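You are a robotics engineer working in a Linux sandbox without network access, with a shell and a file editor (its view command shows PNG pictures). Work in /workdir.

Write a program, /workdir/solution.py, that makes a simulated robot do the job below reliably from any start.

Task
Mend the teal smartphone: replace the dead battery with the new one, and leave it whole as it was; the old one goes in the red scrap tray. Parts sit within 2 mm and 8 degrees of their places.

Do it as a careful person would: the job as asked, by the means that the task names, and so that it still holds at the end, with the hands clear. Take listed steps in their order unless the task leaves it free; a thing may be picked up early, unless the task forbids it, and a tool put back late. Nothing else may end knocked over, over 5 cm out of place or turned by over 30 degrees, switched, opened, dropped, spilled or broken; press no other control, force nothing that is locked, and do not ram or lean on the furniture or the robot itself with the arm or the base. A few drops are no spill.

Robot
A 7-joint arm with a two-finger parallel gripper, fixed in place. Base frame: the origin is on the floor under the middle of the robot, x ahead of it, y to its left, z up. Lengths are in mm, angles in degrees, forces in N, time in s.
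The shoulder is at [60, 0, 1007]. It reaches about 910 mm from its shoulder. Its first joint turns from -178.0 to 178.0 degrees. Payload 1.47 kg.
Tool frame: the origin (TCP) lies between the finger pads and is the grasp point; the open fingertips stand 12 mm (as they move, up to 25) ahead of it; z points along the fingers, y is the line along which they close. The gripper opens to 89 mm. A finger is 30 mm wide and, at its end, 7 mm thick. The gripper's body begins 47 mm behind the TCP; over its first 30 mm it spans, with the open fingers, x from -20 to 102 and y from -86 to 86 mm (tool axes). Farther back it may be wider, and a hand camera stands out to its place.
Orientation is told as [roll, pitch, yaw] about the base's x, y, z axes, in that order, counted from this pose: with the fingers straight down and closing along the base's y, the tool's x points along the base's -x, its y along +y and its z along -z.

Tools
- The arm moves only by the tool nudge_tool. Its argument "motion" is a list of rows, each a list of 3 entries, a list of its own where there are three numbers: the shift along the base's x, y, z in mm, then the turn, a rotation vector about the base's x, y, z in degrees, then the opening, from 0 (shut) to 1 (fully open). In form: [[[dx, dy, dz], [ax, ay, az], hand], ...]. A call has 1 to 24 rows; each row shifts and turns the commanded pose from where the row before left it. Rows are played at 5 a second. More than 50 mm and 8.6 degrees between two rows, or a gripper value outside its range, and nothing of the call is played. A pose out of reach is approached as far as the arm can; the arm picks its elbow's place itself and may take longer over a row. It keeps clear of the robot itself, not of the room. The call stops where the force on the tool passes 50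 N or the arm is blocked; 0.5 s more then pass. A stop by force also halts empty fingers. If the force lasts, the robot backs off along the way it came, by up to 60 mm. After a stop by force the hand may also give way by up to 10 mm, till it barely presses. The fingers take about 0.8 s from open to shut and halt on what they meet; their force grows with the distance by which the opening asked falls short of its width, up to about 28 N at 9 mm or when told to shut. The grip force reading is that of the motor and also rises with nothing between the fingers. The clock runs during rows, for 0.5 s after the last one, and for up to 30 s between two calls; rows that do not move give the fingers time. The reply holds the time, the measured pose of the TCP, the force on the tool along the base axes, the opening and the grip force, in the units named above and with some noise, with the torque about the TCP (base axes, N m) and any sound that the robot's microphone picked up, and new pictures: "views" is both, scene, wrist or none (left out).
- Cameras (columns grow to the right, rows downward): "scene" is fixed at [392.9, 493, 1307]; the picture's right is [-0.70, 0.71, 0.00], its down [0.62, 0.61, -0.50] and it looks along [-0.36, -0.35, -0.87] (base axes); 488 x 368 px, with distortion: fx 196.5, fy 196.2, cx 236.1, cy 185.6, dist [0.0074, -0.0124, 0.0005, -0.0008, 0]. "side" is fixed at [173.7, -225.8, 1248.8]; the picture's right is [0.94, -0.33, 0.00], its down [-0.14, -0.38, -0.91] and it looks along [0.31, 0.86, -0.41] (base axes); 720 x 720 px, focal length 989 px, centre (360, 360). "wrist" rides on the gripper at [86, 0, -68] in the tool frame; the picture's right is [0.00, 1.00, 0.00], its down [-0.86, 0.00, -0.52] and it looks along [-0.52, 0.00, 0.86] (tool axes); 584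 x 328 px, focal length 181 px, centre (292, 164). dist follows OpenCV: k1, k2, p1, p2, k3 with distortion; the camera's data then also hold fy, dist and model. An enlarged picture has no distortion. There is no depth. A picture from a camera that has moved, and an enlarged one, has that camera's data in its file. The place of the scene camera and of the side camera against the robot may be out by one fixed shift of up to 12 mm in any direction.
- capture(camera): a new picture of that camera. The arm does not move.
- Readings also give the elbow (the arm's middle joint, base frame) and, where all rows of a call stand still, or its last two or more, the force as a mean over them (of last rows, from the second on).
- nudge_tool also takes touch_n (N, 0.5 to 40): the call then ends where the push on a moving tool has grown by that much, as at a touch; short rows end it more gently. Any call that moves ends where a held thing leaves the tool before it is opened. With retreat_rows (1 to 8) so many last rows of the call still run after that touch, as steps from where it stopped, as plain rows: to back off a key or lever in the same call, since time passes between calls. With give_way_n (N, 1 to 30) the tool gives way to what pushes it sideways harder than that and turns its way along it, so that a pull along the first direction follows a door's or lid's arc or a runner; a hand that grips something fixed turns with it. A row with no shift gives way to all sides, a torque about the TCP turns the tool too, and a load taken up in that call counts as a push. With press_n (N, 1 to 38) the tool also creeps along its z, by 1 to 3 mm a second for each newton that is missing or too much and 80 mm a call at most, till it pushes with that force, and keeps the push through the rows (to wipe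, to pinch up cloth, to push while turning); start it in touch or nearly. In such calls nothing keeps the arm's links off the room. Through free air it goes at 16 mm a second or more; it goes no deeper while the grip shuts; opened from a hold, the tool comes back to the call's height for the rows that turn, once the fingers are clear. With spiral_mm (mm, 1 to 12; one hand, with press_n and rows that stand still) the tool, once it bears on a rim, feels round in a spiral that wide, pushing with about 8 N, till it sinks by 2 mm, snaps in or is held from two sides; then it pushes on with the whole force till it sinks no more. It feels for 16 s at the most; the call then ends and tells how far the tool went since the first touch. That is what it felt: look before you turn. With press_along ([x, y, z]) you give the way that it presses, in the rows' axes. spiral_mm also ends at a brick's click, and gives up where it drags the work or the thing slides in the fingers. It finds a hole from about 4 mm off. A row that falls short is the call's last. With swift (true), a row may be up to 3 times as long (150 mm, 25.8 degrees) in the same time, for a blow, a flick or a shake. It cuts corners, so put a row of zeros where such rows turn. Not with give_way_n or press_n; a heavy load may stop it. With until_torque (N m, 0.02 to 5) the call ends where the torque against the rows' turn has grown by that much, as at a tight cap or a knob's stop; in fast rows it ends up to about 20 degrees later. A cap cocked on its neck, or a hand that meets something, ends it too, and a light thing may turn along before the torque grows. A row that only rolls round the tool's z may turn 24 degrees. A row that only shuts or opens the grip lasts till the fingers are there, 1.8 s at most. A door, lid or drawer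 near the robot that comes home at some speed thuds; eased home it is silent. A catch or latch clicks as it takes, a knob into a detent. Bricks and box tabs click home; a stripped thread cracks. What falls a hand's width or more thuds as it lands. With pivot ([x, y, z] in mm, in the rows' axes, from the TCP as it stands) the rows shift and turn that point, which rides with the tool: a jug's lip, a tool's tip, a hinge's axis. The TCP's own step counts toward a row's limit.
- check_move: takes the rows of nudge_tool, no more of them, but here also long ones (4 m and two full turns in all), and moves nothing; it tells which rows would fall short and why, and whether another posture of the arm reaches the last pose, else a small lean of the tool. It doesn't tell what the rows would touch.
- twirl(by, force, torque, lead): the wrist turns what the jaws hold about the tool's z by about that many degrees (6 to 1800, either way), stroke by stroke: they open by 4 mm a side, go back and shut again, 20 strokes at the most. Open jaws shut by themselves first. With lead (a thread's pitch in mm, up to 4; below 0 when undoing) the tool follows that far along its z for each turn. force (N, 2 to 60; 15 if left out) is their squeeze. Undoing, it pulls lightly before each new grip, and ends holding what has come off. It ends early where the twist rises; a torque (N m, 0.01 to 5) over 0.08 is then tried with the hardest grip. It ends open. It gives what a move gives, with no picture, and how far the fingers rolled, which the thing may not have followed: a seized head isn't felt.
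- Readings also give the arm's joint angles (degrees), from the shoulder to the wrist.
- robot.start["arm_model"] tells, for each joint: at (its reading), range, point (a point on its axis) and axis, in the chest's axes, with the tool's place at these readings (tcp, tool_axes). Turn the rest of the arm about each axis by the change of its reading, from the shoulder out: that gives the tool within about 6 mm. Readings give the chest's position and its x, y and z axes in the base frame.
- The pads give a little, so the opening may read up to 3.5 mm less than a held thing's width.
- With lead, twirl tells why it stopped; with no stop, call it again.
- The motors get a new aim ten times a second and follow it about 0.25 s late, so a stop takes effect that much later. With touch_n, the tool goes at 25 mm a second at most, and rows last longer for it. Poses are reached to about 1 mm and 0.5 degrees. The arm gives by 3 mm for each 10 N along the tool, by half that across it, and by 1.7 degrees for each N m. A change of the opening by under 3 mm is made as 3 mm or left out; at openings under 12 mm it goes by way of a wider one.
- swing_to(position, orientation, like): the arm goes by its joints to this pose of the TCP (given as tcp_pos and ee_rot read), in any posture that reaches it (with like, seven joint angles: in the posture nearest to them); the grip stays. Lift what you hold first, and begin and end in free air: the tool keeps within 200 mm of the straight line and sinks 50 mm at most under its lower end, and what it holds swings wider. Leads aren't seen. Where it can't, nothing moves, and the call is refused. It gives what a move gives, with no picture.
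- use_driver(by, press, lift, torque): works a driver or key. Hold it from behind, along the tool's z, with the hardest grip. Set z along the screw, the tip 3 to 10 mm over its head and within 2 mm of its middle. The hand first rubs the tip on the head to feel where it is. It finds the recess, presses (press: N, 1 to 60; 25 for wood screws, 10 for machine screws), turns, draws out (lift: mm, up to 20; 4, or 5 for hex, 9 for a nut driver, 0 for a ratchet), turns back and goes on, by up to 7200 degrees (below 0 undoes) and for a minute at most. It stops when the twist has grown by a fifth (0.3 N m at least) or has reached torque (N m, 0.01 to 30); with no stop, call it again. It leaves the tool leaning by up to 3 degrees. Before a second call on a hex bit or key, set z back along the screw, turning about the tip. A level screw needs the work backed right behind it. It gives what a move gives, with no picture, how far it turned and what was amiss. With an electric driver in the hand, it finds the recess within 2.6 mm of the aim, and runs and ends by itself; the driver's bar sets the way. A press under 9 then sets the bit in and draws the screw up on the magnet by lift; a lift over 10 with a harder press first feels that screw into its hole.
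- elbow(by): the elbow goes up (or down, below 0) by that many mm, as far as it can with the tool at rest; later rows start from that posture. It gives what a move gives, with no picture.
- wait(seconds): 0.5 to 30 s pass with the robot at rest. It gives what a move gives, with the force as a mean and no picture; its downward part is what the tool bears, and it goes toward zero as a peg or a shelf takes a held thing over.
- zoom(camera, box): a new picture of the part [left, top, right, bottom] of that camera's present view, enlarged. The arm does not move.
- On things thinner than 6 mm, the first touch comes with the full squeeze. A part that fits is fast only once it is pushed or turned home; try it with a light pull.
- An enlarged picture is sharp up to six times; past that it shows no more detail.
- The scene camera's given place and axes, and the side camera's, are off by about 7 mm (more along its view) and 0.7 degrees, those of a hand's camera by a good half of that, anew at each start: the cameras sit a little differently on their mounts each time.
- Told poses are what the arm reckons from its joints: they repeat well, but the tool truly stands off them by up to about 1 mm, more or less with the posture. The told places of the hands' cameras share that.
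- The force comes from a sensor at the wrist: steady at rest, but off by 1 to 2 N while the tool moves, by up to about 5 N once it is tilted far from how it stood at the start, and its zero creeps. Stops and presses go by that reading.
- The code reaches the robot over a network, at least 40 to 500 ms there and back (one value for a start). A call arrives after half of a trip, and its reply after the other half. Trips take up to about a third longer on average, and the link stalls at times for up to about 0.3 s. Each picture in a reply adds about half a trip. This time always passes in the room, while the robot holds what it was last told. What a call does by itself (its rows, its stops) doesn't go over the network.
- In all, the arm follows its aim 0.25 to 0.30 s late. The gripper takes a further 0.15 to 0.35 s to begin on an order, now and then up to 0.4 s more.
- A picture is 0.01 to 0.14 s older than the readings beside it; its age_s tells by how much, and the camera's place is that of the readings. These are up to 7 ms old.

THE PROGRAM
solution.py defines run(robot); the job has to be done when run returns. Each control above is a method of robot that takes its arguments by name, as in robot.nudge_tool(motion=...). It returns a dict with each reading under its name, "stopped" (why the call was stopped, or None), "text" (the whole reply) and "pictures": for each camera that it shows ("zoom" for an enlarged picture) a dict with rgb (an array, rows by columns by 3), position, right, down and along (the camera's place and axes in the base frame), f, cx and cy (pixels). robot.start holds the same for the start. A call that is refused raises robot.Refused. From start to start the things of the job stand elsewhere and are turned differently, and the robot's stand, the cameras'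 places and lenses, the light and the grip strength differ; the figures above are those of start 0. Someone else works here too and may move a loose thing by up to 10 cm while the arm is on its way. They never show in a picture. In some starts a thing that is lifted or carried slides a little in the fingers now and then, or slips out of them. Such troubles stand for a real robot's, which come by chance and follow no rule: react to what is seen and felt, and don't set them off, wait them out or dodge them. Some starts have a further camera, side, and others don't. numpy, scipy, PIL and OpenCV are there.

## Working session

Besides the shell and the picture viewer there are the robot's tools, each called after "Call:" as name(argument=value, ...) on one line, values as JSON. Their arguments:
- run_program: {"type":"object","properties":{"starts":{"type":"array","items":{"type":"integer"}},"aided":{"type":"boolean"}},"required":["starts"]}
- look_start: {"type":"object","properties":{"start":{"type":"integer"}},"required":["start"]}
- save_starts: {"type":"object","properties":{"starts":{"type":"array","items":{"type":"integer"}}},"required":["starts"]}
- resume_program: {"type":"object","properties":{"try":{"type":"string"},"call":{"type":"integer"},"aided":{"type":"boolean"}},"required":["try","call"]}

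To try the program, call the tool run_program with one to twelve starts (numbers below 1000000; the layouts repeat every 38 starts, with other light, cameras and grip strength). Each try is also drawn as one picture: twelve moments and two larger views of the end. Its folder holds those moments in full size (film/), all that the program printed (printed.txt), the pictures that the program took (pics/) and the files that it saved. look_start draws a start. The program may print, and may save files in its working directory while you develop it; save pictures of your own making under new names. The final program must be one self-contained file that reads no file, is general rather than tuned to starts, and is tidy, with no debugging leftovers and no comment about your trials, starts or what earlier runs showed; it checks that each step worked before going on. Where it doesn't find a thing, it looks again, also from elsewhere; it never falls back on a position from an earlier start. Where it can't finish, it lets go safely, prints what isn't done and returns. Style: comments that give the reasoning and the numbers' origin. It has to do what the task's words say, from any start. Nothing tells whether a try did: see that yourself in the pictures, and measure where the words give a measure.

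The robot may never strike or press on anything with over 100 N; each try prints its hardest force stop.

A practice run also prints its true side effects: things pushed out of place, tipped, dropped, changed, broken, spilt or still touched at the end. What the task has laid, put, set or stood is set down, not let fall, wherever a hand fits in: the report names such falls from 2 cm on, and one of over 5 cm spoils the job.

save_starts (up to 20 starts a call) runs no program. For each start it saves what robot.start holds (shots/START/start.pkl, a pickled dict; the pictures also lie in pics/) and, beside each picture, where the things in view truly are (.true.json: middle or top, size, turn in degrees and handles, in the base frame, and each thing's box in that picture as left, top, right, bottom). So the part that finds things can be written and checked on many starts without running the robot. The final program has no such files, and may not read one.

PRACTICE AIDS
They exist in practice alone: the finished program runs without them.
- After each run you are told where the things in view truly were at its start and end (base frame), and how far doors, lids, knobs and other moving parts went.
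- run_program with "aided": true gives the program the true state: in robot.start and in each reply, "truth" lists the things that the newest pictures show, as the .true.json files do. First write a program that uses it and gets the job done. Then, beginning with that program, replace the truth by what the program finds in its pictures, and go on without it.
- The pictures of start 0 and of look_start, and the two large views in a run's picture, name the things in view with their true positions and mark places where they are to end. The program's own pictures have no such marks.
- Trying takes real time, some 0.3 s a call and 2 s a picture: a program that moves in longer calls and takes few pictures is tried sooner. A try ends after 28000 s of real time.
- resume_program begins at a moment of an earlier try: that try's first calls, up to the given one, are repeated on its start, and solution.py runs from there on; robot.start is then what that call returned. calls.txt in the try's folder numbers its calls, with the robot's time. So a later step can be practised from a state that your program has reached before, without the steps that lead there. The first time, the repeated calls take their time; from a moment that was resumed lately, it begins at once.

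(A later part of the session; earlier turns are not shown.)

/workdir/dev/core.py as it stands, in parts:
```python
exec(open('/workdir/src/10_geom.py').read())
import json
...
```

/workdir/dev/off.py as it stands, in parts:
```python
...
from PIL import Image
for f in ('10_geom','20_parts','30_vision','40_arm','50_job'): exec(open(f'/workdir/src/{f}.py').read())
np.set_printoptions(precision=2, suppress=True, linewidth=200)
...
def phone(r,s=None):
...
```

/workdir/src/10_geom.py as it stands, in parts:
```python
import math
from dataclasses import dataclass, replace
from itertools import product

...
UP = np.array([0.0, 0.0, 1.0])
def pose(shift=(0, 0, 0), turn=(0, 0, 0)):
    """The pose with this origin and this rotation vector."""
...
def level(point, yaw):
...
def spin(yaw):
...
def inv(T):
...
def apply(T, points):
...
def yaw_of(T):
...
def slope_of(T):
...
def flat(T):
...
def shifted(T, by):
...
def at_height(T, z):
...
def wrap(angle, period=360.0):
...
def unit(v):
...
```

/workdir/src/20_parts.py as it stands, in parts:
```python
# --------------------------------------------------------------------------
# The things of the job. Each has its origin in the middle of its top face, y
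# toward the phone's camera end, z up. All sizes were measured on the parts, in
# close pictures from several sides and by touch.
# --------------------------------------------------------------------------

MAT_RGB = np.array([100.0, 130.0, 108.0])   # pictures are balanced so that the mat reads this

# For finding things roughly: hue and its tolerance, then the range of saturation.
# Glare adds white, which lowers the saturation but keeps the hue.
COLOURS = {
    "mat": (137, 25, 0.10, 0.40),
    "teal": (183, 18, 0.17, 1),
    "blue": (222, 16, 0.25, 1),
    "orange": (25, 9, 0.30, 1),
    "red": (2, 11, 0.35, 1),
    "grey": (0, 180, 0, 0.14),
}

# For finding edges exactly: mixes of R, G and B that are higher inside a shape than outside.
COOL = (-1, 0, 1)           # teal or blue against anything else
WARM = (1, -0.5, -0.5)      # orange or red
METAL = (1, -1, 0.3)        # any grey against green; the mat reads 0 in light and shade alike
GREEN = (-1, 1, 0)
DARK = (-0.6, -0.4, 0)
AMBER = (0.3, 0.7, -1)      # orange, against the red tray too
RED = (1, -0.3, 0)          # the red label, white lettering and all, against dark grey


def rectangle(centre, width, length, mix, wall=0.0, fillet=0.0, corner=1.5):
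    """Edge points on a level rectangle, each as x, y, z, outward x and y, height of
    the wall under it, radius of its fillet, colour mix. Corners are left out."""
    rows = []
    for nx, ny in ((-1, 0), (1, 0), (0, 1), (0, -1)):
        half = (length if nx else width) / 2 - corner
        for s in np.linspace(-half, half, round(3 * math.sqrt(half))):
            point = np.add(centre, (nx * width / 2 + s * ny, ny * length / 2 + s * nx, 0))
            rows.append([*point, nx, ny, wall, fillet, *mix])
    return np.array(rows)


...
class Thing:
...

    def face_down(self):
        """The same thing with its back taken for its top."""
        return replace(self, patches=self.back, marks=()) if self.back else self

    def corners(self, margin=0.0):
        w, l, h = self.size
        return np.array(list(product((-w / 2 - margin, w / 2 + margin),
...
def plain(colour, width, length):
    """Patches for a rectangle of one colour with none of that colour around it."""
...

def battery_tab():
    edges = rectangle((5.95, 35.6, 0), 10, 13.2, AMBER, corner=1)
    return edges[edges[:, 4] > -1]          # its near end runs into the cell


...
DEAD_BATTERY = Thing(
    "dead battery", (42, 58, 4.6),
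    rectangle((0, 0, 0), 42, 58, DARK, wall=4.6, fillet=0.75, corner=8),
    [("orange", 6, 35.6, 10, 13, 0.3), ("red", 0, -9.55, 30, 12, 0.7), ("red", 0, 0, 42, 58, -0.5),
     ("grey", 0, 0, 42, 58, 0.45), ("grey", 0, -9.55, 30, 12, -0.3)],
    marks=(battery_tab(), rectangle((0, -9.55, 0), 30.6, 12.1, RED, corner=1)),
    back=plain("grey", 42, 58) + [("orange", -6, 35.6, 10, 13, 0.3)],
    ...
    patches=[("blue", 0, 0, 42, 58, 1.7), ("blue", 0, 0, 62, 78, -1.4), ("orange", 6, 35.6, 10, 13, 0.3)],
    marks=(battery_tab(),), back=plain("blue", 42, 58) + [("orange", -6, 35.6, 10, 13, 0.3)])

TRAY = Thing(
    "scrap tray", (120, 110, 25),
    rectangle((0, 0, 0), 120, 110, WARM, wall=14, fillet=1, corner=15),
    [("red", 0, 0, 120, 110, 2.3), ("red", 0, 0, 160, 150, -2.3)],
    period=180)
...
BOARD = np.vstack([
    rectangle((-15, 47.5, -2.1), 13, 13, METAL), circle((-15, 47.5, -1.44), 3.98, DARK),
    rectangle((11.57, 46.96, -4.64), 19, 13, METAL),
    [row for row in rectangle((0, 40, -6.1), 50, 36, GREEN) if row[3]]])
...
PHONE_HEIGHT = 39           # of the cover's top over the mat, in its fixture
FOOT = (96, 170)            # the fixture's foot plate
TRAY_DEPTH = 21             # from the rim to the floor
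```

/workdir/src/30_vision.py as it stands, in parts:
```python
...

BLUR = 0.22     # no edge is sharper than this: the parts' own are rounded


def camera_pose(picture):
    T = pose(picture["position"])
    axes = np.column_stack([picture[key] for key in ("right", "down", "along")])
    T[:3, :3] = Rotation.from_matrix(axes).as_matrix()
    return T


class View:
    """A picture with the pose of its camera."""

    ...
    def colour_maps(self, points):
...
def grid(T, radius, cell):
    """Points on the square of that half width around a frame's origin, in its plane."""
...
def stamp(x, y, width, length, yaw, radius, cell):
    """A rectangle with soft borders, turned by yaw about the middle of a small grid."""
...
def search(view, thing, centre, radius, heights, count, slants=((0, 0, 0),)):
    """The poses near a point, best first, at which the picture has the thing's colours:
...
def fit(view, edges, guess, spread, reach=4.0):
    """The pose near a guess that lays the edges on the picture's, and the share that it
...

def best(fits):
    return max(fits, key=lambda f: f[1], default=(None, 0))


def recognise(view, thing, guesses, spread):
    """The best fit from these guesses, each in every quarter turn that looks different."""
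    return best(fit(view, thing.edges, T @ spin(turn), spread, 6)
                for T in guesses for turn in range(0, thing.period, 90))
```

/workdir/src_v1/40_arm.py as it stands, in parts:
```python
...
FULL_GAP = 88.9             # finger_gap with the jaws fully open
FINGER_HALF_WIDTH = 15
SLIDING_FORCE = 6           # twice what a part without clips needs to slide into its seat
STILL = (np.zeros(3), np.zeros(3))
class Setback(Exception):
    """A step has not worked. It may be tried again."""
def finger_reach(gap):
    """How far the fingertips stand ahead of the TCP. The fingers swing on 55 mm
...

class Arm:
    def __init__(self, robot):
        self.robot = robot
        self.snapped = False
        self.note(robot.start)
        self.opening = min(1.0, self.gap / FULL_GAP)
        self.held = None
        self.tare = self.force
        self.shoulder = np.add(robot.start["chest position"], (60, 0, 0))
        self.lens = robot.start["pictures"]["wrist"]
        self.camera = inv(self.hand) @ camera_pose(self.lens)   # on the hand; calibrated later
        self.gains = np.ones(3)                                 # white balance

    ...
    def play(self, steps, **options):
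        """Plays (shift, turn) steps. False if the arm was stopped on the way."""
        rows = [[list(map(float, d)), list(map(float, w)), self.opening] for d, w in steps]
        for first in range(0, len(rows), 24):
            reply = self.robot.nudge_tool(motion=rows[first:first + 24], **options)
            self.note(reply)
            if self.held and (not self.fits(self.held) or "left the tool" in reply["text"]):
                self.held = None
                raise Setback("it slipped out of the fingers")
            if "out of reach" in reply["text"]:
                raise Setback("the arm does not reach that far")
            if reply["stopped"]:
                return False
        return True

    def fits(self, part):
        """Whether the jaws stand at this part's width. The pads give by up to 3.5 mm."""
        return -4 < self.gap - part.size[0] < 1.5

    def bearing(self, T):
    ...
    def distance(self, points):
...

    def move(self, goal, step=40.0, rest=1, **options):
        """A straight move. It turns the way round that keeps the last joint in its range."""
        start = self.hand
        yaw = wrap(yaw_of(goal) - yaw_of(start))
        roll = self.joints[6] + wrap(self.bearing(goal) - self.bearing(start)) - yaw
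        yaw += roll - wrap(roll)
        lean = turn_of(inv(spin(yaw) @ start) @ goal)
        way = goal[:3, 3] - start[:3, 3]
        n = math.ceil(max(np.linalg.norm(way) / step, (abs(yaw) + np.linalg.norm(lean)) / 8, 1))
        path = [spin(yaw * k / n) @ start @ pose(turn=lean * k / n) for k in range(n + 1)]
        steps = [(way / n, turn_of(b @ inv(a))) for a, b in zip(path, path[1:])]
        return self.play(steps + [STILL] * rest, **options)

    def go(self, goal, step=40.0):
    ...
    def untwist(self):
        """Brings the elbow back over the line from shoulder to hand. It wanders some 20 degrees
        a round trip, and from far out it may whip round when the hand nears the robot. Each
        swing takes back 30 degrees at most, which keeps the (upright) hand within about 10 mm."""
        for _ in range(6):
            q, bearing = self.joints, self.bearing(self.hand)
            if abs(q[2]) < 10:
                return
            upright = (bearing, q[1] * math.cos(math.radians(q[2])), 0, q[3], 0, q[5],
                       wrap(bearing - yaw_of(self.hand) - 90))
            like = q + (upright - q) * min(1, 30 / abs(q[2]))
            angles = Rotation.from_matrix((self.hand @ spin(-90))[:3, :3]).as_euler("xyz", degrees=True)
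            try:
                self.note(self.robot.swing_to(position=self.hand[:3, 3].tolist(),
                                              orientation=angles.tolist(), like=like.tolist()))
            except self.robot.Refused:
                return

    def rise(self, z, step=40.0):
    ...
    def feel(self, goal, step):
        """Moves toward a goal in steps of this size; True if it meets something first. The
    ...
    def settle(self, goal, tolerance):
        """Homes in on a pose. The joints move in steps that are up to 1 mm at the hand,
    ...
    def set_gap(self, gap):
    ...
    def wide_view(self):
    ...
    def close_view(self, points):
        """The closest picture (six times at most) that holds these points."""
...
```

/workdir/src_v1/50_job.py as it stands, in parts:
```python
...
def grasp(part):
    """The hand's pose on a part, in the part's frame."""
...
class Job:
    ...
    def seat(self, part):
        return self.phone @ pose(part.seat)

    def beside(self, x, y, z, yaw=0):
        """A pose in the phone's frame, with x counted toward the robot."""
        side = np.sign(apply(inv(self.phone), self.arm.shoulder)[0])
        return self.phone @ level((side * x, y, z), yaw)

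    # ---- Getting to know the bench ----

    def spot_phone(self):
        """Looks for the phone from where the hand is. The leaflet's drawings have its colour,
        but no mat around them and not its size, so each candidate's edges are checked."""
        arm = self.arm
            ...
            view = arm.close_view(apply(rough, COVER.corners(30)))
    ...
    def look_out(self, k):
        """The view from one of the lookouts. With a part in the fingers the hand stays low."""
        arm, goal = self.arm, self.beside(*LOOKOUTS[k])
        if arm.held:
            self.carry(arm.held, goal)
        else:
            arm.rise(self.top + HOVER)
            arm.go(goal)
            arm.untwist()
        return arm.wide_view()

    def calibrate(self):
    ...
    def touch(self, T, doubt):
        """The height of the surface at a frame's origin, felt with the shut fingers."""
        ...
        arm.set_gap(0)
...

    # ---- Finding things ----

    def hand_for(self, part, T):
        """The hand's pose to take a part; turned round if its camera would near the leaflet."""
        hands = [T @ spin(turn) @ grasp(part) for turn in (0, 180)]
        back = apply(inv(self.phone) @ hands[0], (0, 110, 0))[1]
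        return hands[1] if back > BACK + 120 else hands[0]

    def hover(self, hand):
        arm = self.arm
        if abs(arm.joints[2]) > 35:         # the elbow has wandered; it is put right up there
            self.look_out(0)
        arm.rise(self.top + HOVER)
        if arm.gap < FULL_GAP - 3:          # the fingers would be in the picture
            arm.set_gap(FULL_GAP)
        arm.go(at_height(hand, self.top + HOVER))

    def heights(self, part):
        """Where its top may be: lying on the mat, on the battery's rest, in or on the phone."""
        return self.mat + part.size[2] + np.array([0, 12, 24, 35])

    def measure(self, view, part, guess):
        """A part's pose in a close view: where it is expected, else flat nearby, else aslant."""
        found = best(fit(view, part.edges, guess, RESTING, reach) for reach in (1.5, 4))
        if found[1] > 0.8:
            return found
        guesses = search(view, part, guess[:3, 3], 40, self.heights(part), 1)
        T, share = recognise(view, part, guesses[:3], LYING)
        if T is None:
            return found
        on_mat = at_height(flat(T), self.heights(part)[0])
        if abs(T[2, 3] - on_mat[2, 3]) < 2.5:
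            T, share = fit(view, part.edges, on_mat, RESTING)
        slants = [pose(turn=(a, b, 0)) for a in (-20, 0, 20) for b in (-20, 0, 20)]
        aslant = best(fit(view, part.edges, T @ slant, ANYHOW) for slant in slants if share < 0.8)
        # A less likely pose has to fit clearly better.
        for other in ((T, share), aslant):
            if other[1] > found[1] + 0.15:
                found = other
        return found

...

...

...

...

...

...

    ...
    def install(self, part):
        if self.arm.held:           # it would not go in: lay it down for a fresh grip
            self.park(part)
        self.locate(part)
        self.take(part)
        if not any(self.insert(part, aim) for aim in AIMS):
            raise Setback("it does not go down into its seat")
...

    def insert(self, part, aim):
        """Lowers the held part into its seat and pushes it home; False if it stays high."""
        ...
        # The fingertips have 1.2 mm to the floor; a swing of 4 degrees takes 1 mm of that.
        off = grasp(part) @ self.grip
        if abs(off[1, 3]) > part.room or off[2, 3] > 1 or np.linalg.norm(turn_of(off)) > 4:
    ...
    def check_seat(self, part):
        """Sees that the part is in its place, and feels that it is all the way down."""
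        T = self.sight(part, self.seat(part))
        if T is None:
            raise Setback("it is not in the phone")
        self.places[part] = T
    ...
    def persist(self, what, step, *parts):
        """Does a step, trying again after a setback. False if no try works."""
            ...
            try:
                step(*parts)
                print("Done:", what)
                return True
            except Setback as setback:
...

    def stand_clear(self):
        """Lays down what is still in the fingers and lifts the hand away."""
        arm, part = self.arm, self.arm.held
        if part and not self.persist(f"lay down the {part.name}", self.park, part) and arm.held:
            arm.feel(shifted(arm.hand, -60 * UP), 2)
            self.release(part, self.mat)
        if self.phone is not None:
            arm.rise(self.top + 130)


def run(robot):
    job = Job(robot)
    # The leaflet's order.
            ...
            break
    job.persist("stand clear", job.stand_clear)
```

View /workdir/pics/a.png

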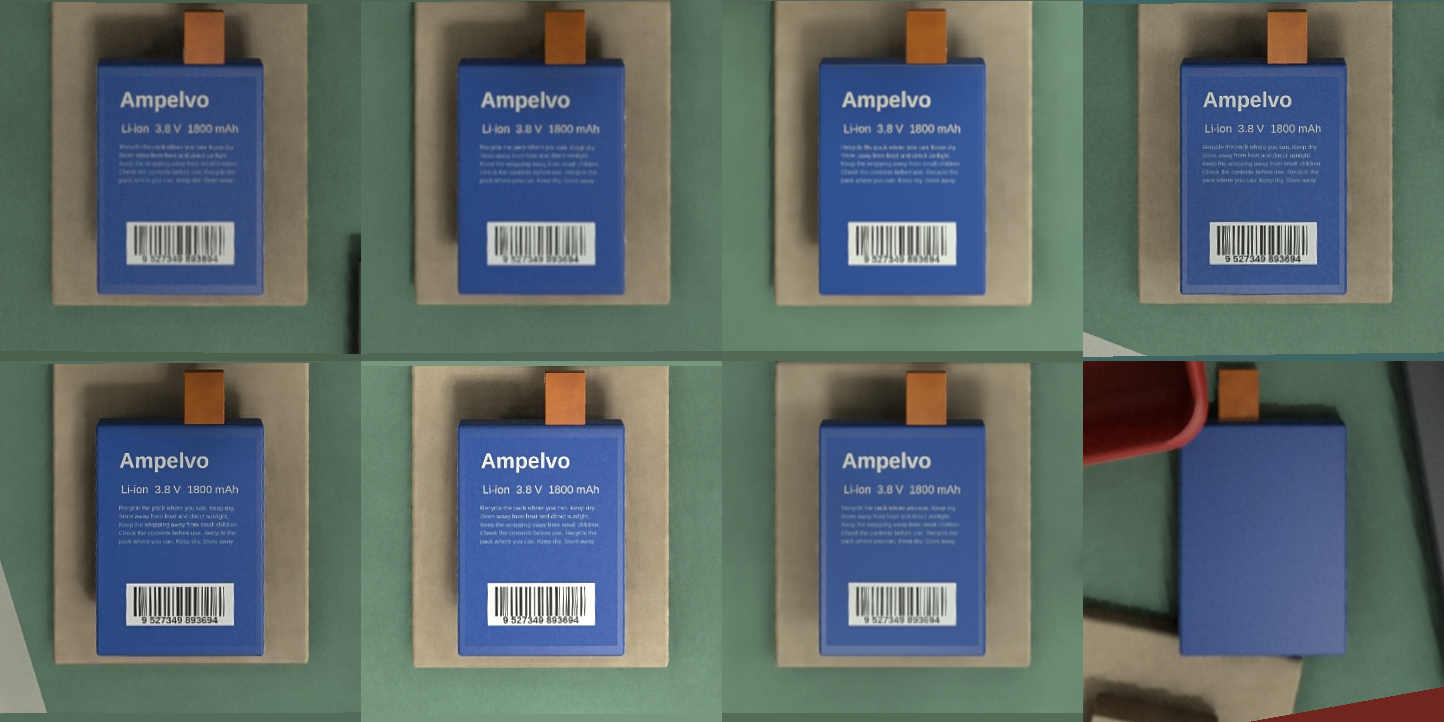

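```bash
cd /workdir && python3 - <<'E'
p='src/20_parts.py'; s=open(p).read()
s=s.replace('''    def face_down(self):
        """The same thing with its back taken for its top."""
        return replace(self, patches=self.back, marks=()) if self.back else self
''','''    def face_down(self):
        """The same thing with its back taken for its top. Of the marks only a tab is left."""
        if self.tab:
            return replace(self, patches=self.back, marks=(battery_tab(-1),))
        return replace(self, patches=self.back, marks=(), period=180)
''')
s=s.replace('''def battery_tab():
    edges = rectangle((5.95, 35.6, 0), 10, 13.2, AMBER, corner=1)
''','''def battery_tab(side):
    """The orange tab as seen from the battery's face (1) or its back (-1)."""
    edges = rectangle((5.95 * side, 35.6, min(side, 0)), 10, 13.2, AMBER, corner=1)
''')
s=s.replace("marks=(battery_tab(), rectangle((0, -9.55, 0)","marks=(battery_tab(1), rectangle((0, -9.55, 0)")
s=s.replace('''    marks=(battery_tab(),), back=plain("blue", 42, 58) + [("orange", -6, 35.6, 10, 13, 0.3)])''',
'''    marks=(battery_tab(1), rectangle((0, -15.75, 0), 26.85, 10.8, RED, corner=1)),
    back=plain("blue", 42, 58) + [("orange", -6, 35.6, 10, 13, 0.3)])''')
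s=s.replace('''RED = (1, -0.3, 0)          # the red label, white lettering and all, against dark grey''','''RED = (1, -0.3, 0)          # a red or white label against dark grey or blue''')
s=s.replace('''TRAY_DEPTH = 21             # from the rim to the floor
''','''FIXTURE = [(62, 126), (42, 184)]    # outlines of the phone, and of its clamps with their screw
FIXTURE_HEIGHT = 31         # of the clamps and the open phone's rim
TRAY_FLOOR = 4
''')
open(p,'w').write(s)

p='src/30_vision.py'; s=open(p).read()
s=s.replace('''BLUR = 0.22     # no edge is sharper than this: the parts' own are rounded
''','''BLUR = 0.22     # no edge is sharper than this: the parts' own are rounded

# How far a guess may be off: along x, y, z, then about them.
RESTING = (5, 5, 0.15, 0.2, 0.2, 4)     # on a support of known height
LYING = (5, 5, 4, 0.3, 0.3, 4)
ANYHOW = (6, 6, 8, 10, 10, 6)
HELD = (0.5, 2, 0.7, 1, 0.5, 0.7)
BOLTED = (1, 1, 0.3, 0.1, 0.1, 0.25)

# A fit makes up for some 15 degrees, so these cover all slants up to 60 degrees.
SLANTS = [apply(spin(way), (slant, 0, 0)) for slant, step in ((20, 60), (45, 45)) for way in range(0, 360, step)]
''')
s=s.replace('''def best(fits):
    return max(fits, key=lambda f: f[1], default=(None, 0))
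''','''def best(fits):
    return max(fits, key=lambda f: f[1], default=(None, 0))


def likeliest(fits):
    """Of fits in the order of their likelihood, a later one has to be clearly better."""
    found = (None, 0)
    for T, share in fits:
        if share > found[1] + 0.12:
            found = (T, share)
        if found[1] > 0.8:
            break
    return found
''')
s=s.rstrip('\n')+'''


def poses_near(view, thing, centre, radius, floor):
    """Fits of a thing near a point: flat on the floor, flat on something else, or aslant."""
    top = floor + thing.size[2]
    guesses = search(view, thing, centre, radius, top + np.array([0, 12, 24, 35]), 1)
    T, share = recognise(view, thing, guesses[:3], LYING)
    if T is not None:
        yield fit(view, thing.edges, at_height(flat(T), top), RESTING)
        tilted = fit(view, thing.edges, T, ANYHOW)
        yield (T, share) if slope_of(tilted[0]) < 3 or tilted[1] < share else tilted
    guesses = search(view, thing, centre, radius, floor + np.array([12, 24, 36]), 1, SLANTS)
    yield recognise(view, thing, guesses[:14], ANYHOW)


'''
open(p,'w').write(s)

p='src/40_arm.py'; s=open(p).read()
s=s.replace('''SLIDING_FORCE = 6 ''','''WRIST = 290                 # from the TCP back to the wrist
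REACH = 700                 # of the wrist from the shoulder, seen from above; it ends at 720 mm
SLIDING_FORCE = 6 ''')
s=s.replace('''class Arm:
''','''def hand_points(gap):
    """Points on the outside of the hand, from the data sheet and pictures of it. The first
    are the fingertips; then come the fingers, links, body, camera and wrist."""
    side, tip = gap / 2, -finger_reach(gap)
    right = [*product(side + np.array([0, 3.5, 7]), range(-15, 16, 5), [tip]),
             *product(side + np.array([0, 14]), (-15, 0, 15), tip + np.array([12, 25, 40])),
             (side + 48, 0, 55), (50, -22, 45), (50, 32, 45), (18, -58, 80), (15, 102, 65),
             *product([50], (-50, 50), (200, WRIST))]
    return np.vstack([right, np.multiply(right, (-1, 1, 1))])


class Arm:
''')
s=s.replace('''        self.held = None
        self.tare = self.force
''','''        self.held, self.width = None, 0     # the part in the fingers and its width between them
        self.fallen = set()                 # parts that may have come to lie any way
        self.tare = self.force
''')
s=s.replace('''            if self.held and (not self.fits(self.held) or "left the tool" in reply["text"]):
                self.held = None
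''','''            if self.held and (not self.fits(self.width) or "left the tool" in reply["text"]):
                self.fallen.add(self.held)
                self.held = None
''')
s=s.replace('''    def fits(self, part):
        """Whether the jaws stand at this part's width. The pads give by up to 3.5 mm."""
        return -4 < self.gap - part.size[0] < 1.5
''','''    def fits(self, width):
        """Whether the jaws stand at this width. The pads give by up to 3.5 mm."""
        return -4 < self.gap - width < 1.5
''')
s=s.replace('''    def move(self, goal''','''    def last_joint(self, hand):
        """About the angle of the last joint with the hand at a pose."""
        return wrap(self.bearing(hand) - yaw_of(hand) - 90)

    def reaches(self, hand):
        """Past a slope of 62 degrees the wrist's housing would come down to the things on the bench."""
        return (self.distance(apply(hand, WRIST * UP)) < REACH + 12 and slope_of(hand) < 62
                and abs(self.last_joint(hand)) < 160)

    def move(self, goal''')
s=s.replace('''            q, bearing = self.joints, self.bearing(self.hand)
            if abs(q[2]) < 10:
                return
            upright = (bearing, q[1] * math.cos(math.radians(q[2])), 0, q[3], 0, q[5],
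                       wrap(bearing - yaw_of(self.hand) - 90))
''','''            q = self.joints
            if abs(q[2]) < 10:
                return
            upright = (self.bearing(self.hand), q[1] * math.cos(math.radians(q[2])), 0, q[3], 0, q[5],
                       self.last_joint(self.hand))
''')
open(p,'w').write(s)
E
cat > src/45_holds.py <<'E'
# --------------------------------------------------------------------------
# Ways to hold a part. Only the usual hold fits into the phone; the others are
# for a part that has slipped or been moved to where the usual one has no room.
# --------------------------------------------------------------------------

FINGER_PLAY = 4.5   # between each open finger and the part
FINGER_ROOM = 13    # that play and a finger's thickness
TIP_LEAN = 60       # a face-down part is taken with the hand leaned this far one way,
TIP_TURN = 110      # and put down 20 degrees past upright, with the hand leaned the other way


@dataclass(eq=False)
class Hold:
    hand: np.ndarray    # in the part's frame
    width: float        # between the jaws
    turn: int = 0       # of the jaws' line against the part's x
    cost: float = 0     # 0 for the usual hold


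def hold_on(part, turn, lean, along):
    """The hold with the hand so turned and leaned, at that place (-1 to 1) along the part.
    Upright fingers may stand out over its end; of leaned ones only a corner takes it."""
    width, length = part.size[:2]
    middle = 0
    if turn % 180:
        width, length, middle = length + part.tab, width, part.tab / 2
    offset = along * (0.375 * length + (0 if lean else 10))
    leaned = pose(turn=(lean, 0, 0))
    lowest = apply(leaned, (0, -FINGER_HALF_WIDTH * np.sign(lean), -finger_reach(width)))
    hand = level((0, middle, 0), turn) @ shifted(leaned, (0, offset, -part.depth) - lowest)
    usual = (turn, lean, along) == (0, part.lean, 0)
    return Hold(hand, width, turn, 0 if usual else 3 + abs(lean) / 60 + abs(along) / 2)


def usual_hold(part):
    return hold_on(part, 0, part.lean, 0)


def all_holds(part):
    ways = product(range(0, 360, 90), range(-45, 61, 15), (0, -0.5, 0.5, -1, 1))
    holds = [hold_on(part, *way) for way in ways]
    return [hold for hold in holds if hold.width + 2 * FINGER_PLAY <= FULL_GAP]


def tipping_holds(part):
    """Holds at either end, by which a part can be stood on its other end."""
    turns = (180, 0) if part.size[1] > part.size[0] else (90, 270)
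    return [replace(hold_on(part, turn, TIP_LEAN, -1), cost=-3) for turn in turns]


def tipped(part, hold):
    """The pose in which a face-down part is let go so that it falls over onto its back, in
    the frame that it then has. The hand's camera stays 10 mm above the floor."""
    T = spin(hold.turn + 180) @ pose((0, -max(part.size) / 3, 0), (-TIP_TURN, 0, 0)) @ spin(-hold.turn)
    lowest = min(apply(T, part.corners())[:, 2].min(),
                 apply(T @ hold.hand, hand_points(hold.width))[:, 2].min() - CLUTTER)
    return shifted(T, -(lowest + part.size[2]) * UP)


E
sed -i 's/^TRAY_FLOOR = 4$/TRAY_FLOOR = 4\nCLUTTER = 10                # the foot plate, the parts and the battery rest are about this high\nLEAFLET = 115               # it stands farther back than this, and leans back 7 mm in 10/' src/20_parts.py
python3 - <<'E'
p='/workdir/src/50_job.py'; s=open(p).read()
keep=s[s.index('    # ---- Getting to know the bench ----'):s.index('    # ---- Finding things ----')]
keep=keep.replace('''        """The view from one of the lookouts. With a part in the fingers the hand stays low."""
        arm, goal = self.arm, self.beside(*LOOKOUTS[k])
        if arm.held:
            self.carry(arm.held, goal)
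        else:
            arm.rise(self.top + HOVER)
            arm.go(goal)
            arm.untwist()
        return arm.wide_view()
''','''        """The view from one of the lookouts."""
        self.lift_hand()
        self.arm.go(self.beside(*LOOKOUTS[k]))
        self.arm.untwist()
        return self.arm.wide_view()

    def lift_hand(self):
        """Takes the empty hand up, and its fingers out of the picture."""
        self.arm.rise(self.top + HOVER)
        if self.arm.gap < FULL_GAP - 3:
            self.arm.set_gap(FULL_GAP)
''')
new='''# --------------------------------------------------------------------------
# The job.
# --------------------------------------------------------------------------

HOVER = 50          # TCP over the phone's top when empty: even leaned fingers clear it by 20 mm
CARRY = 5           # a carried part's underside over the phone's top: 44 mm over the mat
BACK = 30           # parts are put no farther back than this, to keep the hand off the leaflet
MAP_CELL = 2        # of the map of the mat
TRIES = 8

# Hand poses (see Job.beside) that show the whole mat, each past other sides of the things on it.
LOOKOUTS = [(70, 45, 140, 0), (170, -30, 140, 0), (30, -110, 140, 0), (130, 20, 140, -90)]

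# Where to aim, off the seat's middle, while a part does not go in.
AIMS = [(0, 0, 0), (0, 0.8, 0), (0, -0.8, 0), (0.8, 0, 0), (-0.8, 0, 0)]


class Job:
    def __init__(self, robot):
        self.robot = robot
        self.arm = Arm(robot)
        self.phone = None       # the phone's frame
        self.tray = None
        self.green = np.ones((1, 1), bool)      # the map: where the mat was seen bare
        self.places = {}        # where each part's upper side was last known to be
        self.face_down = set()
        self.hold = None        # how the held part was taken
        self.grip = None        # its pose in the hand
        self.failed = []        # hand poses at which taking it has not worked

    @property
    def top(self):
        return self.phone[2, 3]

    @property
    def mat(self):
        return self.top - PHONE_HEIGHT

    def seat(self, part):
        return self.phone @ pose(part.seat)

    def gate(self, part):
        return self.seat(part) @ level(*part.gate)

    def beside(self, x, y, z, yaw=0):
        """A pose in the phone's frame, with x counted toward the robot."""
        side = np.sign(apply(inv(self.phone), self.arm.shoulder)[0])
        return self.phone @ level((side * x, y, z), yaw)

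'''+keep+'''    # ---- Finding things ----

    def hover(self, part, T):
        """Takes the hand over a part as for the usual hold; turned or nearer where that is out
        of reach or too close to the leaflet."""
        arm, hold = self.arm, usual_hold(part)
        if abs(arm.joints[2]) > 35:         # the elbow has wandered; it is put right up there
            self.look_out(0)
        self.lift_hand()
        inward = apply(spin(arm.bearing(T)), (-1, 0, 0))
        for nearer, turn in product(range(0, 200, 40), (0, -90, 90, 180)):
            hand = shifted(at_height(flat(T) @ spin(turn) @ hold.hand, self.top + HOVER), nearer * inward)
            if self.clash(hand, hold.width, self.green) == 0:
                arm.go(hand)
                return
        raise Setback("the hand cannot get over it")

    def measure(self, part, guess):
        """A part's pose in a close view, how well that fits, and whether it lies face down."""
        view = self.arm.close_view(apply(guess, part.corners(14)))
        found = best(fit(view, part.edges, guess, RESTING, reach) for reach in (1.5, 4))
        if found[1] > 0.8:
            return (*found, False)
        centre, radius = found[0][:3, 3], 12
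        if found[1] < 0.55:
            view, radius = self.arm.close_view(apply(guess, part.corners(40))), 50
        found = likeliest(chain([found], poses_near(view, part, centre, radius, self.mat)))
        if part.back and found[1] < 0.8:
            T, share = likeliest(poses_near(view, part.face_down(), centre, radius, self.mat))
            if share > 0.65:
                # The marks on its face are at least 0.4 of its edges; face down they are missing.
                found = likeliest([found, recognise(view, part, [T], ANYHOW)])
                if share > found[1] + 0.25:
                    return T, share, True
        return (*found, False)

    def sight(self, part, guess):
        """Measures a part from right above it. The share is 0 if it is not about there."""
        for _ in range(3):
            self.hover(part, guess)
            T, share, face_down = self.measure(part, guess)
            if share < 0.4 or not self.may_lie_at(T):
                return guess, 0, False
            # A part that looks the same both ways round is taken to have turned the lesser way.
            period = (part.face_down() if face_down else part).period
            if abs(wrap(yaw_of(T) - yaw_of(guess))) > period / 2:
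                T = T @ spin(180)
            off = inv(flat(guess)) @ flat(T)
            if np.linalg.norm(off[:3, 3]) < 8 and abs(yaw_of(off)) < 10:
                break
            guess = T
        return T, share, face_down

    def may_lie_at(self, T):
        """Rules out look-alikes: the leaflet's drawings, and the clamps' bright jaws."""
        x, y, _ = apply(inv(self.phone), T[:3, 3])
        on_clamp = abs(x) < 12 and 60 < abs(y) < 85 and slope_of(T) < 5 and T[2, 3] < self.top - 4
        return y < LEAFLET + 20 and not on_clamp and self.arm.distance(T[:3, 3]) < REACH + 120

    def candidates(self, part):
        """Places to try: where it last was, then whatever looks like it from there and
        from each lookout."""
        views = (self.look_out(k) for k in range(len(LOOKOUTS)))
        if part in self.places:
            yield self.places[part]
            views = chain([self.arm.wide_view()], views)
        heights = self.mat + part.size[2] + np.array([0, 24])
        for view in views:
            for look in [part, part.face_down()] if part.back else [part]:
                yield from [*filter(self.may_lie_at, search(view, look, self.phone[:3, 3], 330, heights, 3))][:3]

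    def locate(self, part):
        """Takes the first clear sighting, or a fair one where the part was left; failing
        that, the best of all."""
        tried, sightings = [], []
        for guess in self.candidates(part):
            if any(np.linalg.norm((guess - T)[:2, 3]) < 15 for T in tried):
                continue
            T, share, face_down = self.sight(part, guess)
            tried += [guess, T]
            sightings.append((T, share))
            as_left = part in self.places and np.linalg.norm((T - self.places[part])[:3, 3]) < 4
            if share > (0.45 if as_left and part not in self.arm.fallen else 0.75):
                break
        else:
            T, share = best(sightings)
            if share:
                T, share, face_down = self.sight(part, T)
            if share < 0.45:
                raise Setback("it is not to be seen")
        self.places[part] = T
        if part.back:
            self.note_side(part, face_down)
        return T

    def note_side(self, part, face_down):
        self.face_down.discard(part)
        if face_down and part is not DEAD_BATTERY:      # scrap may lie either way up
            self.face_down.add(part)

    def see_tray(self, view):
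        """Notes where the tray seems to be; True if its rim is clearly there."""
        guesses = search(view, TRAY, self.phone[:3, 3], 330, [self.mat + TRAY.size[2]], 2)
        T, share = recognise(view, TRAY, guesses, RESTING)
        if T is not None:
            self.tray = T
        return share > 0.55

    def see_board(self):
        """The phone's frame as seen now: the arm's reckoning varies by up to 1 mm with its posture."""
        view = self.arm.close_view(apply(self.phone, [(x, y, -4) for x in (-30, 30) for y in (30, 60)]))
        T, share = fit(view, BOARD, self.phone, BOLTED, 1.5)
        return T if share > 0.4 else self.phone

    def see_grip(self, part):
        """Measures how the part sits in the fingers, where it may have slid or swung."""
        expected = self.arm.hand @ self.grip
        view = self.arm.close_view(apply(expected, part.corners(6)))
        T, share = fit(view, part.edges, expected, HELD, 1.5)
        slides = [pose((0, y, z), (swing, 0, 0))
                  for y in (-5, 0, 5) for z in (0, -2.5) for swing in (-14, -7, 0, 7, 14)]
        other, better = best(fit(view, part.edges, expected @ s, HELD, 3) for s in slides if share < 0.8)
        if better > share + 0.2:
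            T, share = other, better
        if share > 0.4:
            self.grip = inv(self.arm.hand) @ T
        return share > 0.4

    # ---- Room for the parts and the hand ----

    def map_points(self):
        return grid(at_height(self.phone, self.mat), 280, MAP_CELL)

    def bare_mat(self, view):
        return ndimage.median_filter(view.colour_maps(self.map_points())["mat"], 3) > 0

    def survey(self):
        """Maps the mat. What one view finds hidden behind a thing, another shows."""
        self.green = np.any([self.bare_mat(self.look_out(k)) for k in range(3)], axis=0)

    def clash(self, hand, width, green):
        """How badly the open hand would meet things at a pose: 0 if not at all, about 1
        with a fingertip's corner on something, 30 with a whole fingertip."""
        if not self.arm.reaches(hand):
            return math.inf
        points = apply(hand, hand_points(width + 2 * FINGER_PLAY))
        x, y, _ = apply(inv(self.phone), points).T
        cell = np.clip(np.round(np.array([y, x]) / MAP_CELL).astype(int) + len(green) // 2, 0, len(green) - 1)
        ground = np.where(green[tuple(cell)], 0, CLUTTER)
        if self.tray is not None:
            outside = (abs(apply(inv(self.tray), points)[:, :2]) - np.divide(TRAY.size[:2], 2)).max(1)
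            ground = np.select([outside < -7, outside < 2], [TRAY_FLOOR, TRAY.size[2]], ground)
        for w, l in FIXTURE:
            ground[(abs(x) < w / 2) & (abs(y) < l / 2)] = FIXTURE_HEIGHT
        ground = np.maximum(ground, (y - LEAFLET) / 0.7)
        return np.sum(np.maximum(self.mat + ground - points[:, 2], 0) ** 2) / 50

    def choose_hold(self, part):
        """The hold with the most room on a part that has just been located."""
        T = self.places[part]
        off = inv(self.seat(part)) @ T
        if np.linalg.norm(off[:3, 3]) < 3 and slope_of(off) < 3 and part not in self.face_down:
            return usual_hold(part)
        view = self.arm.wide_view()
        self.see_tray(view)
        green = self.bare_mat(view)

        def cost(hold):
            hand = T @ hold.hand
            askew = (hand[2, 0] / 0.2) ** 2         # with one finger lower, that one meets the floor
            again = sum(12 * math.exp(-unlike(hand, other) / 12) for other in self.failed)
            return hold.cost + self.clash(hand, hold.width, green) + askew + slope_of(hand) / 45 + again

        return min(all_holds(part) + tipping_holds(part) * (part in self.face_down), key=cost)

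    def free_spot(self, part, holds):
        """A place to lay a part that has room for these holds. The margin is cut where room is short."""
        for margin in (15, 10, 6, 3, 1):
            for spot in self.bare_spots(part, margin):
                if all(self.clash(spot @ hold.hand, hold.width, self.green) < 0.5 for hold in holds):
                    return spot
        raise Setback("there is no free place on the mat")

    def bare_spots(self, part, margin):
        """Poses, nearest to the part's gate first, with the part on bare mat and nothing beside
        it where the fingers usually go. These may stand beyond the mat's border."""
        points = self.map_points()
        labels, _ = ndimage.label(self.green)
        bare = labels == np.bincount(labels[self.green]).argmax()
        border = cv2.convexHull(cv2.findNonZero(bare.astype(np.uint8)))
        whole = cv2.fillConvexPoly(np.zeros(bare.shape, np.uint8), border, 1)
        taken = ndimage.binary_erosion(whole, iterations=2) & ~bare
        for other, T in self.places.items():
            if other is not part:           # the fingers have to get at the others again
                x, y, _ = abs(apply(inv(T), points)).transpose(2, 0, 1)
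                taken |= (x < other.size[0] / 2) & (y < other.size[1] / 2 + other.tab)
                taken |= (x < other.size[0] / 2 + FINGER_ROOM) & (y < FINGER_HALF_WIDTH)
        x, y, _ = apply(inv(self.phone), points).transpose(2, 0, 1)
        taken |= (abs(x) < FOOT[0] / 2) & (abs(y) < FOOT[1] / 2)
        allowed = (self.arm.distance(points) < REACH) & (y < BACK) & (np.round([x, y]) % 6 == 0).all(0)

        def meets(obstacles, width, length, yaw):
            shape = stamp(0, 0, width + 2 * margin, length + 2 * margin, yaw, 96, MAP_CELL)
            return signal.fftconvolve(obstacles, shape, "same") > 0.5

        (w, l, h), gate, spots = part.size, self.gate(part), []
        for yaw in range(0, 180, 15):
            free = ~(meets(taken | ~bare, w, l + 2 * part.tab, yaw)
                     | meets(taken, w + 2 * FINGER_ROOM, 2 * FINGER_HALF_WIDTH, yaw))
            for point, turn in product(points[allowed & free], yaw_of(self.phone) + yaw + np.array([0, 180])):
                spots.append((math.dist(point, gate[:3, 3]) + abs(wrap(turn - yaw_of(gate))) / 3, point, turn))
        return (level(point + h * UP, turn) for _, point, turn in sorted(spots, key=lambda s: s[0]))

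    # ---- Handling ----

    def take(self, part):
        """Picks up a part that has just been located."""
        arm, T, hold = self.arm, self.places[part], self.choose_hold(part)
        goal = T @ hold.hand
        self.failed.append(goal)
        out = unit(UP - goal[2, 0] * goal[:3, 0])       # upward, but with each finger in its plane
        arm.set_gap(hold.width + 2 * FINGER_PLAY)
        arm.go(shifted(goal, (arm.hand - goal)[2, 3] / out[2] * out))
        above = shifted(goal, (part.depth + 3) * out)
        if arm.feel(above, 5):
            raise Setback("something is in the fingers' way")
        arm.settle(above, (0.45, 0.45, 1))
        if not arm.feel(goal, 2) or arm.hand[2, 3] < goal[2, 3] + 1:
            arm.settle(goal, (1, 1, 0.4))
        elif arm.hand[2, 3] > goal[2, 3] + part.depth - 2:
            raise Setback("the fingers do not get down beside it")
        arm.set_gap(0)
        if not arm.fits(hold.width):
            arm.set_gap(max(arm.gap, hold.width) + 2 * FINGER_PLAY)
            raise Setback("the fingers did not close on it")
        arm.held, arm.width, self.hold, self.grip = part, hold.width, hold, inv(arm.hand) @ T
        # Squeezing frees the clips, so it comes out with no pull to speak of.
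        if not arm.move(shifted(arm.hand, 9 * UP), 3, rest=0, touch_n=20):
            arm.set_gap(hold.width + 2 * FINGER_PLAY)
            raise Setback("it does not come away")
        self.failed = []

    def carry(self, part, T):
        """Takes the held part over a place, no higher than it takes to pass over the phone."""
        arm, goal = self.arm, T @ inv(self.grip)
        body = np.vstack([apply(self.grip, part.corners()), hand_points(arm.width)])
        z = self.top + CARRY - min((body @ hand[2, :3]).min() for hand in (arm.hand, goal))
        try:
            arm.rise(z, 20)
            arm.go(at_height(goal, z), 25)
        finally:
            self.places[part] = at_height(flat(arm.hand @ self.grip), self.mat + part.size[2])

    def release(self):
        self.arm.set_gap(self.arm.width + 2 * FINGER_PLAY)
        self.arm.go(shifted(self.arm.hand, 12 * UP), 6)

    def set_down(self, part, T):
        """Lowers the held part until it touches, and lets go unless that is too early.
        How it sits in the fingers is known less well in an unusual hold."""
        arm = self.arm
        self.carry(part, T)
        doubt = 3.5 if self.hold.cost == 0 and self.see_grip(part) else 10
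        goal = T @ inv(self.grip)
        if not arm.feel(shifted(goal, doubt * UP), 5):
            arm.feel(shifted(goal, -4 * UP), 1.5)
        if arm.hand[2, 3] > goal[2, 3] + doubt:
            self.green &= np.linalg.norm(self.map_points() - T[:3, 3], axis=-1) > 25
            raise Setback("the place is not free")
        self.release()

    def put_aside(self, part):
        """Lays the held part on a free place, turning it face up if it was taken for that."""
        arm, tipping = self.arm, self.hold.cost < 0
        at_release = tipped(part, self.hold) if tipping else np.eye(4)
        then = tipping_holds(part)[0] if part in self.face_down and not tipping else usual_hold(part)
        spot = self.free_spot(part, [Hold(at_release @ self.hold.hand, arm.width), then])
        if self.hold.cost == 0 and np.linalg.norm((arm.hand @ self.grip - self.seat(part))[:3, 3]) < 25:
            self.carry(part, self.gate(part))
        self.set_down(part, spot @ at_release)
        self.places[part] = spot
        if tipping:
            arm.fallen.add(part)
        T = self.locate(part)
        if T[2, 3] > self.mat + part.size[2] + 2 or slope_of(T) > 3:
            raise Setback("it does not lie flat on the mat")
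        if part in arm.fallen and not part.back:
            # It looks alike from both sides, but face down it is hollow between its ribs.
            self.note_side(part, self.touch(T, 6) < self.mat + part.size[2] / 2)
            self.locate(part)
        arm.fallen.discard(part)

    def fetch(self, part):
        """Gets a part that has just been located into the usual hold, face up. One that has
        fallen or lies too awkwardly for that is first laid out afresh."""
        for _ in range(4):
            self.take(part)
            if self.hold.cost == 0 and part not in self.face_down | self.arm.fallen:
                return
            self.put_aside(part)
        raise Setback("it cannot be got into the usual hold")

    # ---- The steps. Each begins with empty fingers, from whatever an earlier try has left. ----

    def park(self, part):
        self.survey()
        self.locate(part)
        self.take(part)
        self.put_aside(part)

    def in_tray(self, part):
        corners = apply(inv(self.tray) @ self.locate(part), part.corners())
        return (abs(corners[:, :2]) < np.divide(TRAY.size[:2], 2)).all() and corners[:, 2].max() < -5

    def tray_spot(self, part):
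        """Square to the tray and across the phone, which keeps the camera off the leaflet."""
        yaw = yaw_of(self.phone) - 90 + wrap(yaw_of(self.tray) - yaw_of(self.phone), 90)
        return level((*self.tray[:2, 3], self.mat), yaw) @ pose((0, -part.tab / 2, TRAY_FLOOR + part.size[2]))

    def scrap(self, part):
        if not any(self.see_tray(self.look_out(k)) for k in range(len(LOOKOUTS))):
            raise Setback("the tray is not to be seen")
        if self.in_tray(part):
            return
        self.fetch(part)
        for _ in range(4):          # the tray may be moved while the hand is on its way
            aim = self.tray
            self.carry(part, self.tray_spot(part))
            if self.see_tray(self.arm.wide_view()) and np.linalg.norm((self.tray - aim)[:2, 3]) < 10:
                break
        else:
            raise Setback("the tray is not under the hand")
        self.set_down(part, self.tray_spot(part))
        self.places[part] = self.tray_spot(part)
        if not self.in_tray(part):
            raise Setback("it is not in the tray")

    def install(self, part):
        self.locate(part)
        self.fetch(part)
        self.carry(part, self.gate(part))
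        if not any(self.insert(part, aim) for aim in AIMS):
            raise Setback("it does not go down into its seat")
        self.places[part] = self.seat(part)
        self.release()
        self.check_seat(part)

'''
rest=s[s.index('    def insert(self, part, aim):'):]
rest=rest.replace("off = grasp(part) @ self.grip","off = self.hold.hand @ self.grip")
rest=rest.replace('''        T = self.sight(part, self.seat(part))
        if T is None:
''','''        T, share, _ = self.sight(part, self.seat(part))
        if share < 0.45:
''')
rest=rest.replace('''            try:
                step(*parts)
''','''            try:
                if self.arm.held:
                    self.put_aside(self.arm.held)
                step(*parts)
''')
a=rest.index('    def stand_clear'); b=rest.index('def run(robot)')
rest=rest[:a]+'''    def stand_clear(self):
        if self.phone is not None:
            self.arm.rise(self.top + 130)

    def let_go(self):
        """The last resort for a part that cannot be put aside: it is lowered where it is."""
        self.arm.feel(shifted(self.arm.hand, -80 * UP), 2)
        self.arm.set_gap(FULL_GAP)
        self.stand_clear()


'''+rest[b:]
rest=rest.replace('''    job.persist("stand clear", job.stand_clear)''','''    if not job.persist("stand clear", job.stand_clear) and job.arm.held:
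        with suppress(Setback):
            job.let_go()''')
open(p,'w').write(new+rest)
p='/workdir/src/10_geom.py'; s=open(p).read()
s=s.replace('from dataclasses','from contextlib import suppress\nfrom dataclasses').replace('import product','import chain, product')
open(p,'w').write(s)
p='/workdir/src/45_holds.py'; s=open(p).read()
s=s.replace('def usual_hold','''def unlike(hand, other):
    """About how far (mm) the fingers of two hand poses are apart, either way round."""
    between = inv(hand) @ other
    return np.linalg.norm(between[:3, 3]) + slope_of(between) / 3 + 40 * (1 - abs(between[0, 0]))


def usual_hold''')
open(p,'w').write(s)
E
sed -i "s/'40_arm','50_job'/'40_arm','45_holds','50_job'/" dev/off.py; python3 -m pyflakes --version; dev/build.sh final && python3 -c "import solution"
```

```text
python3.13: No module named pyflakes
```

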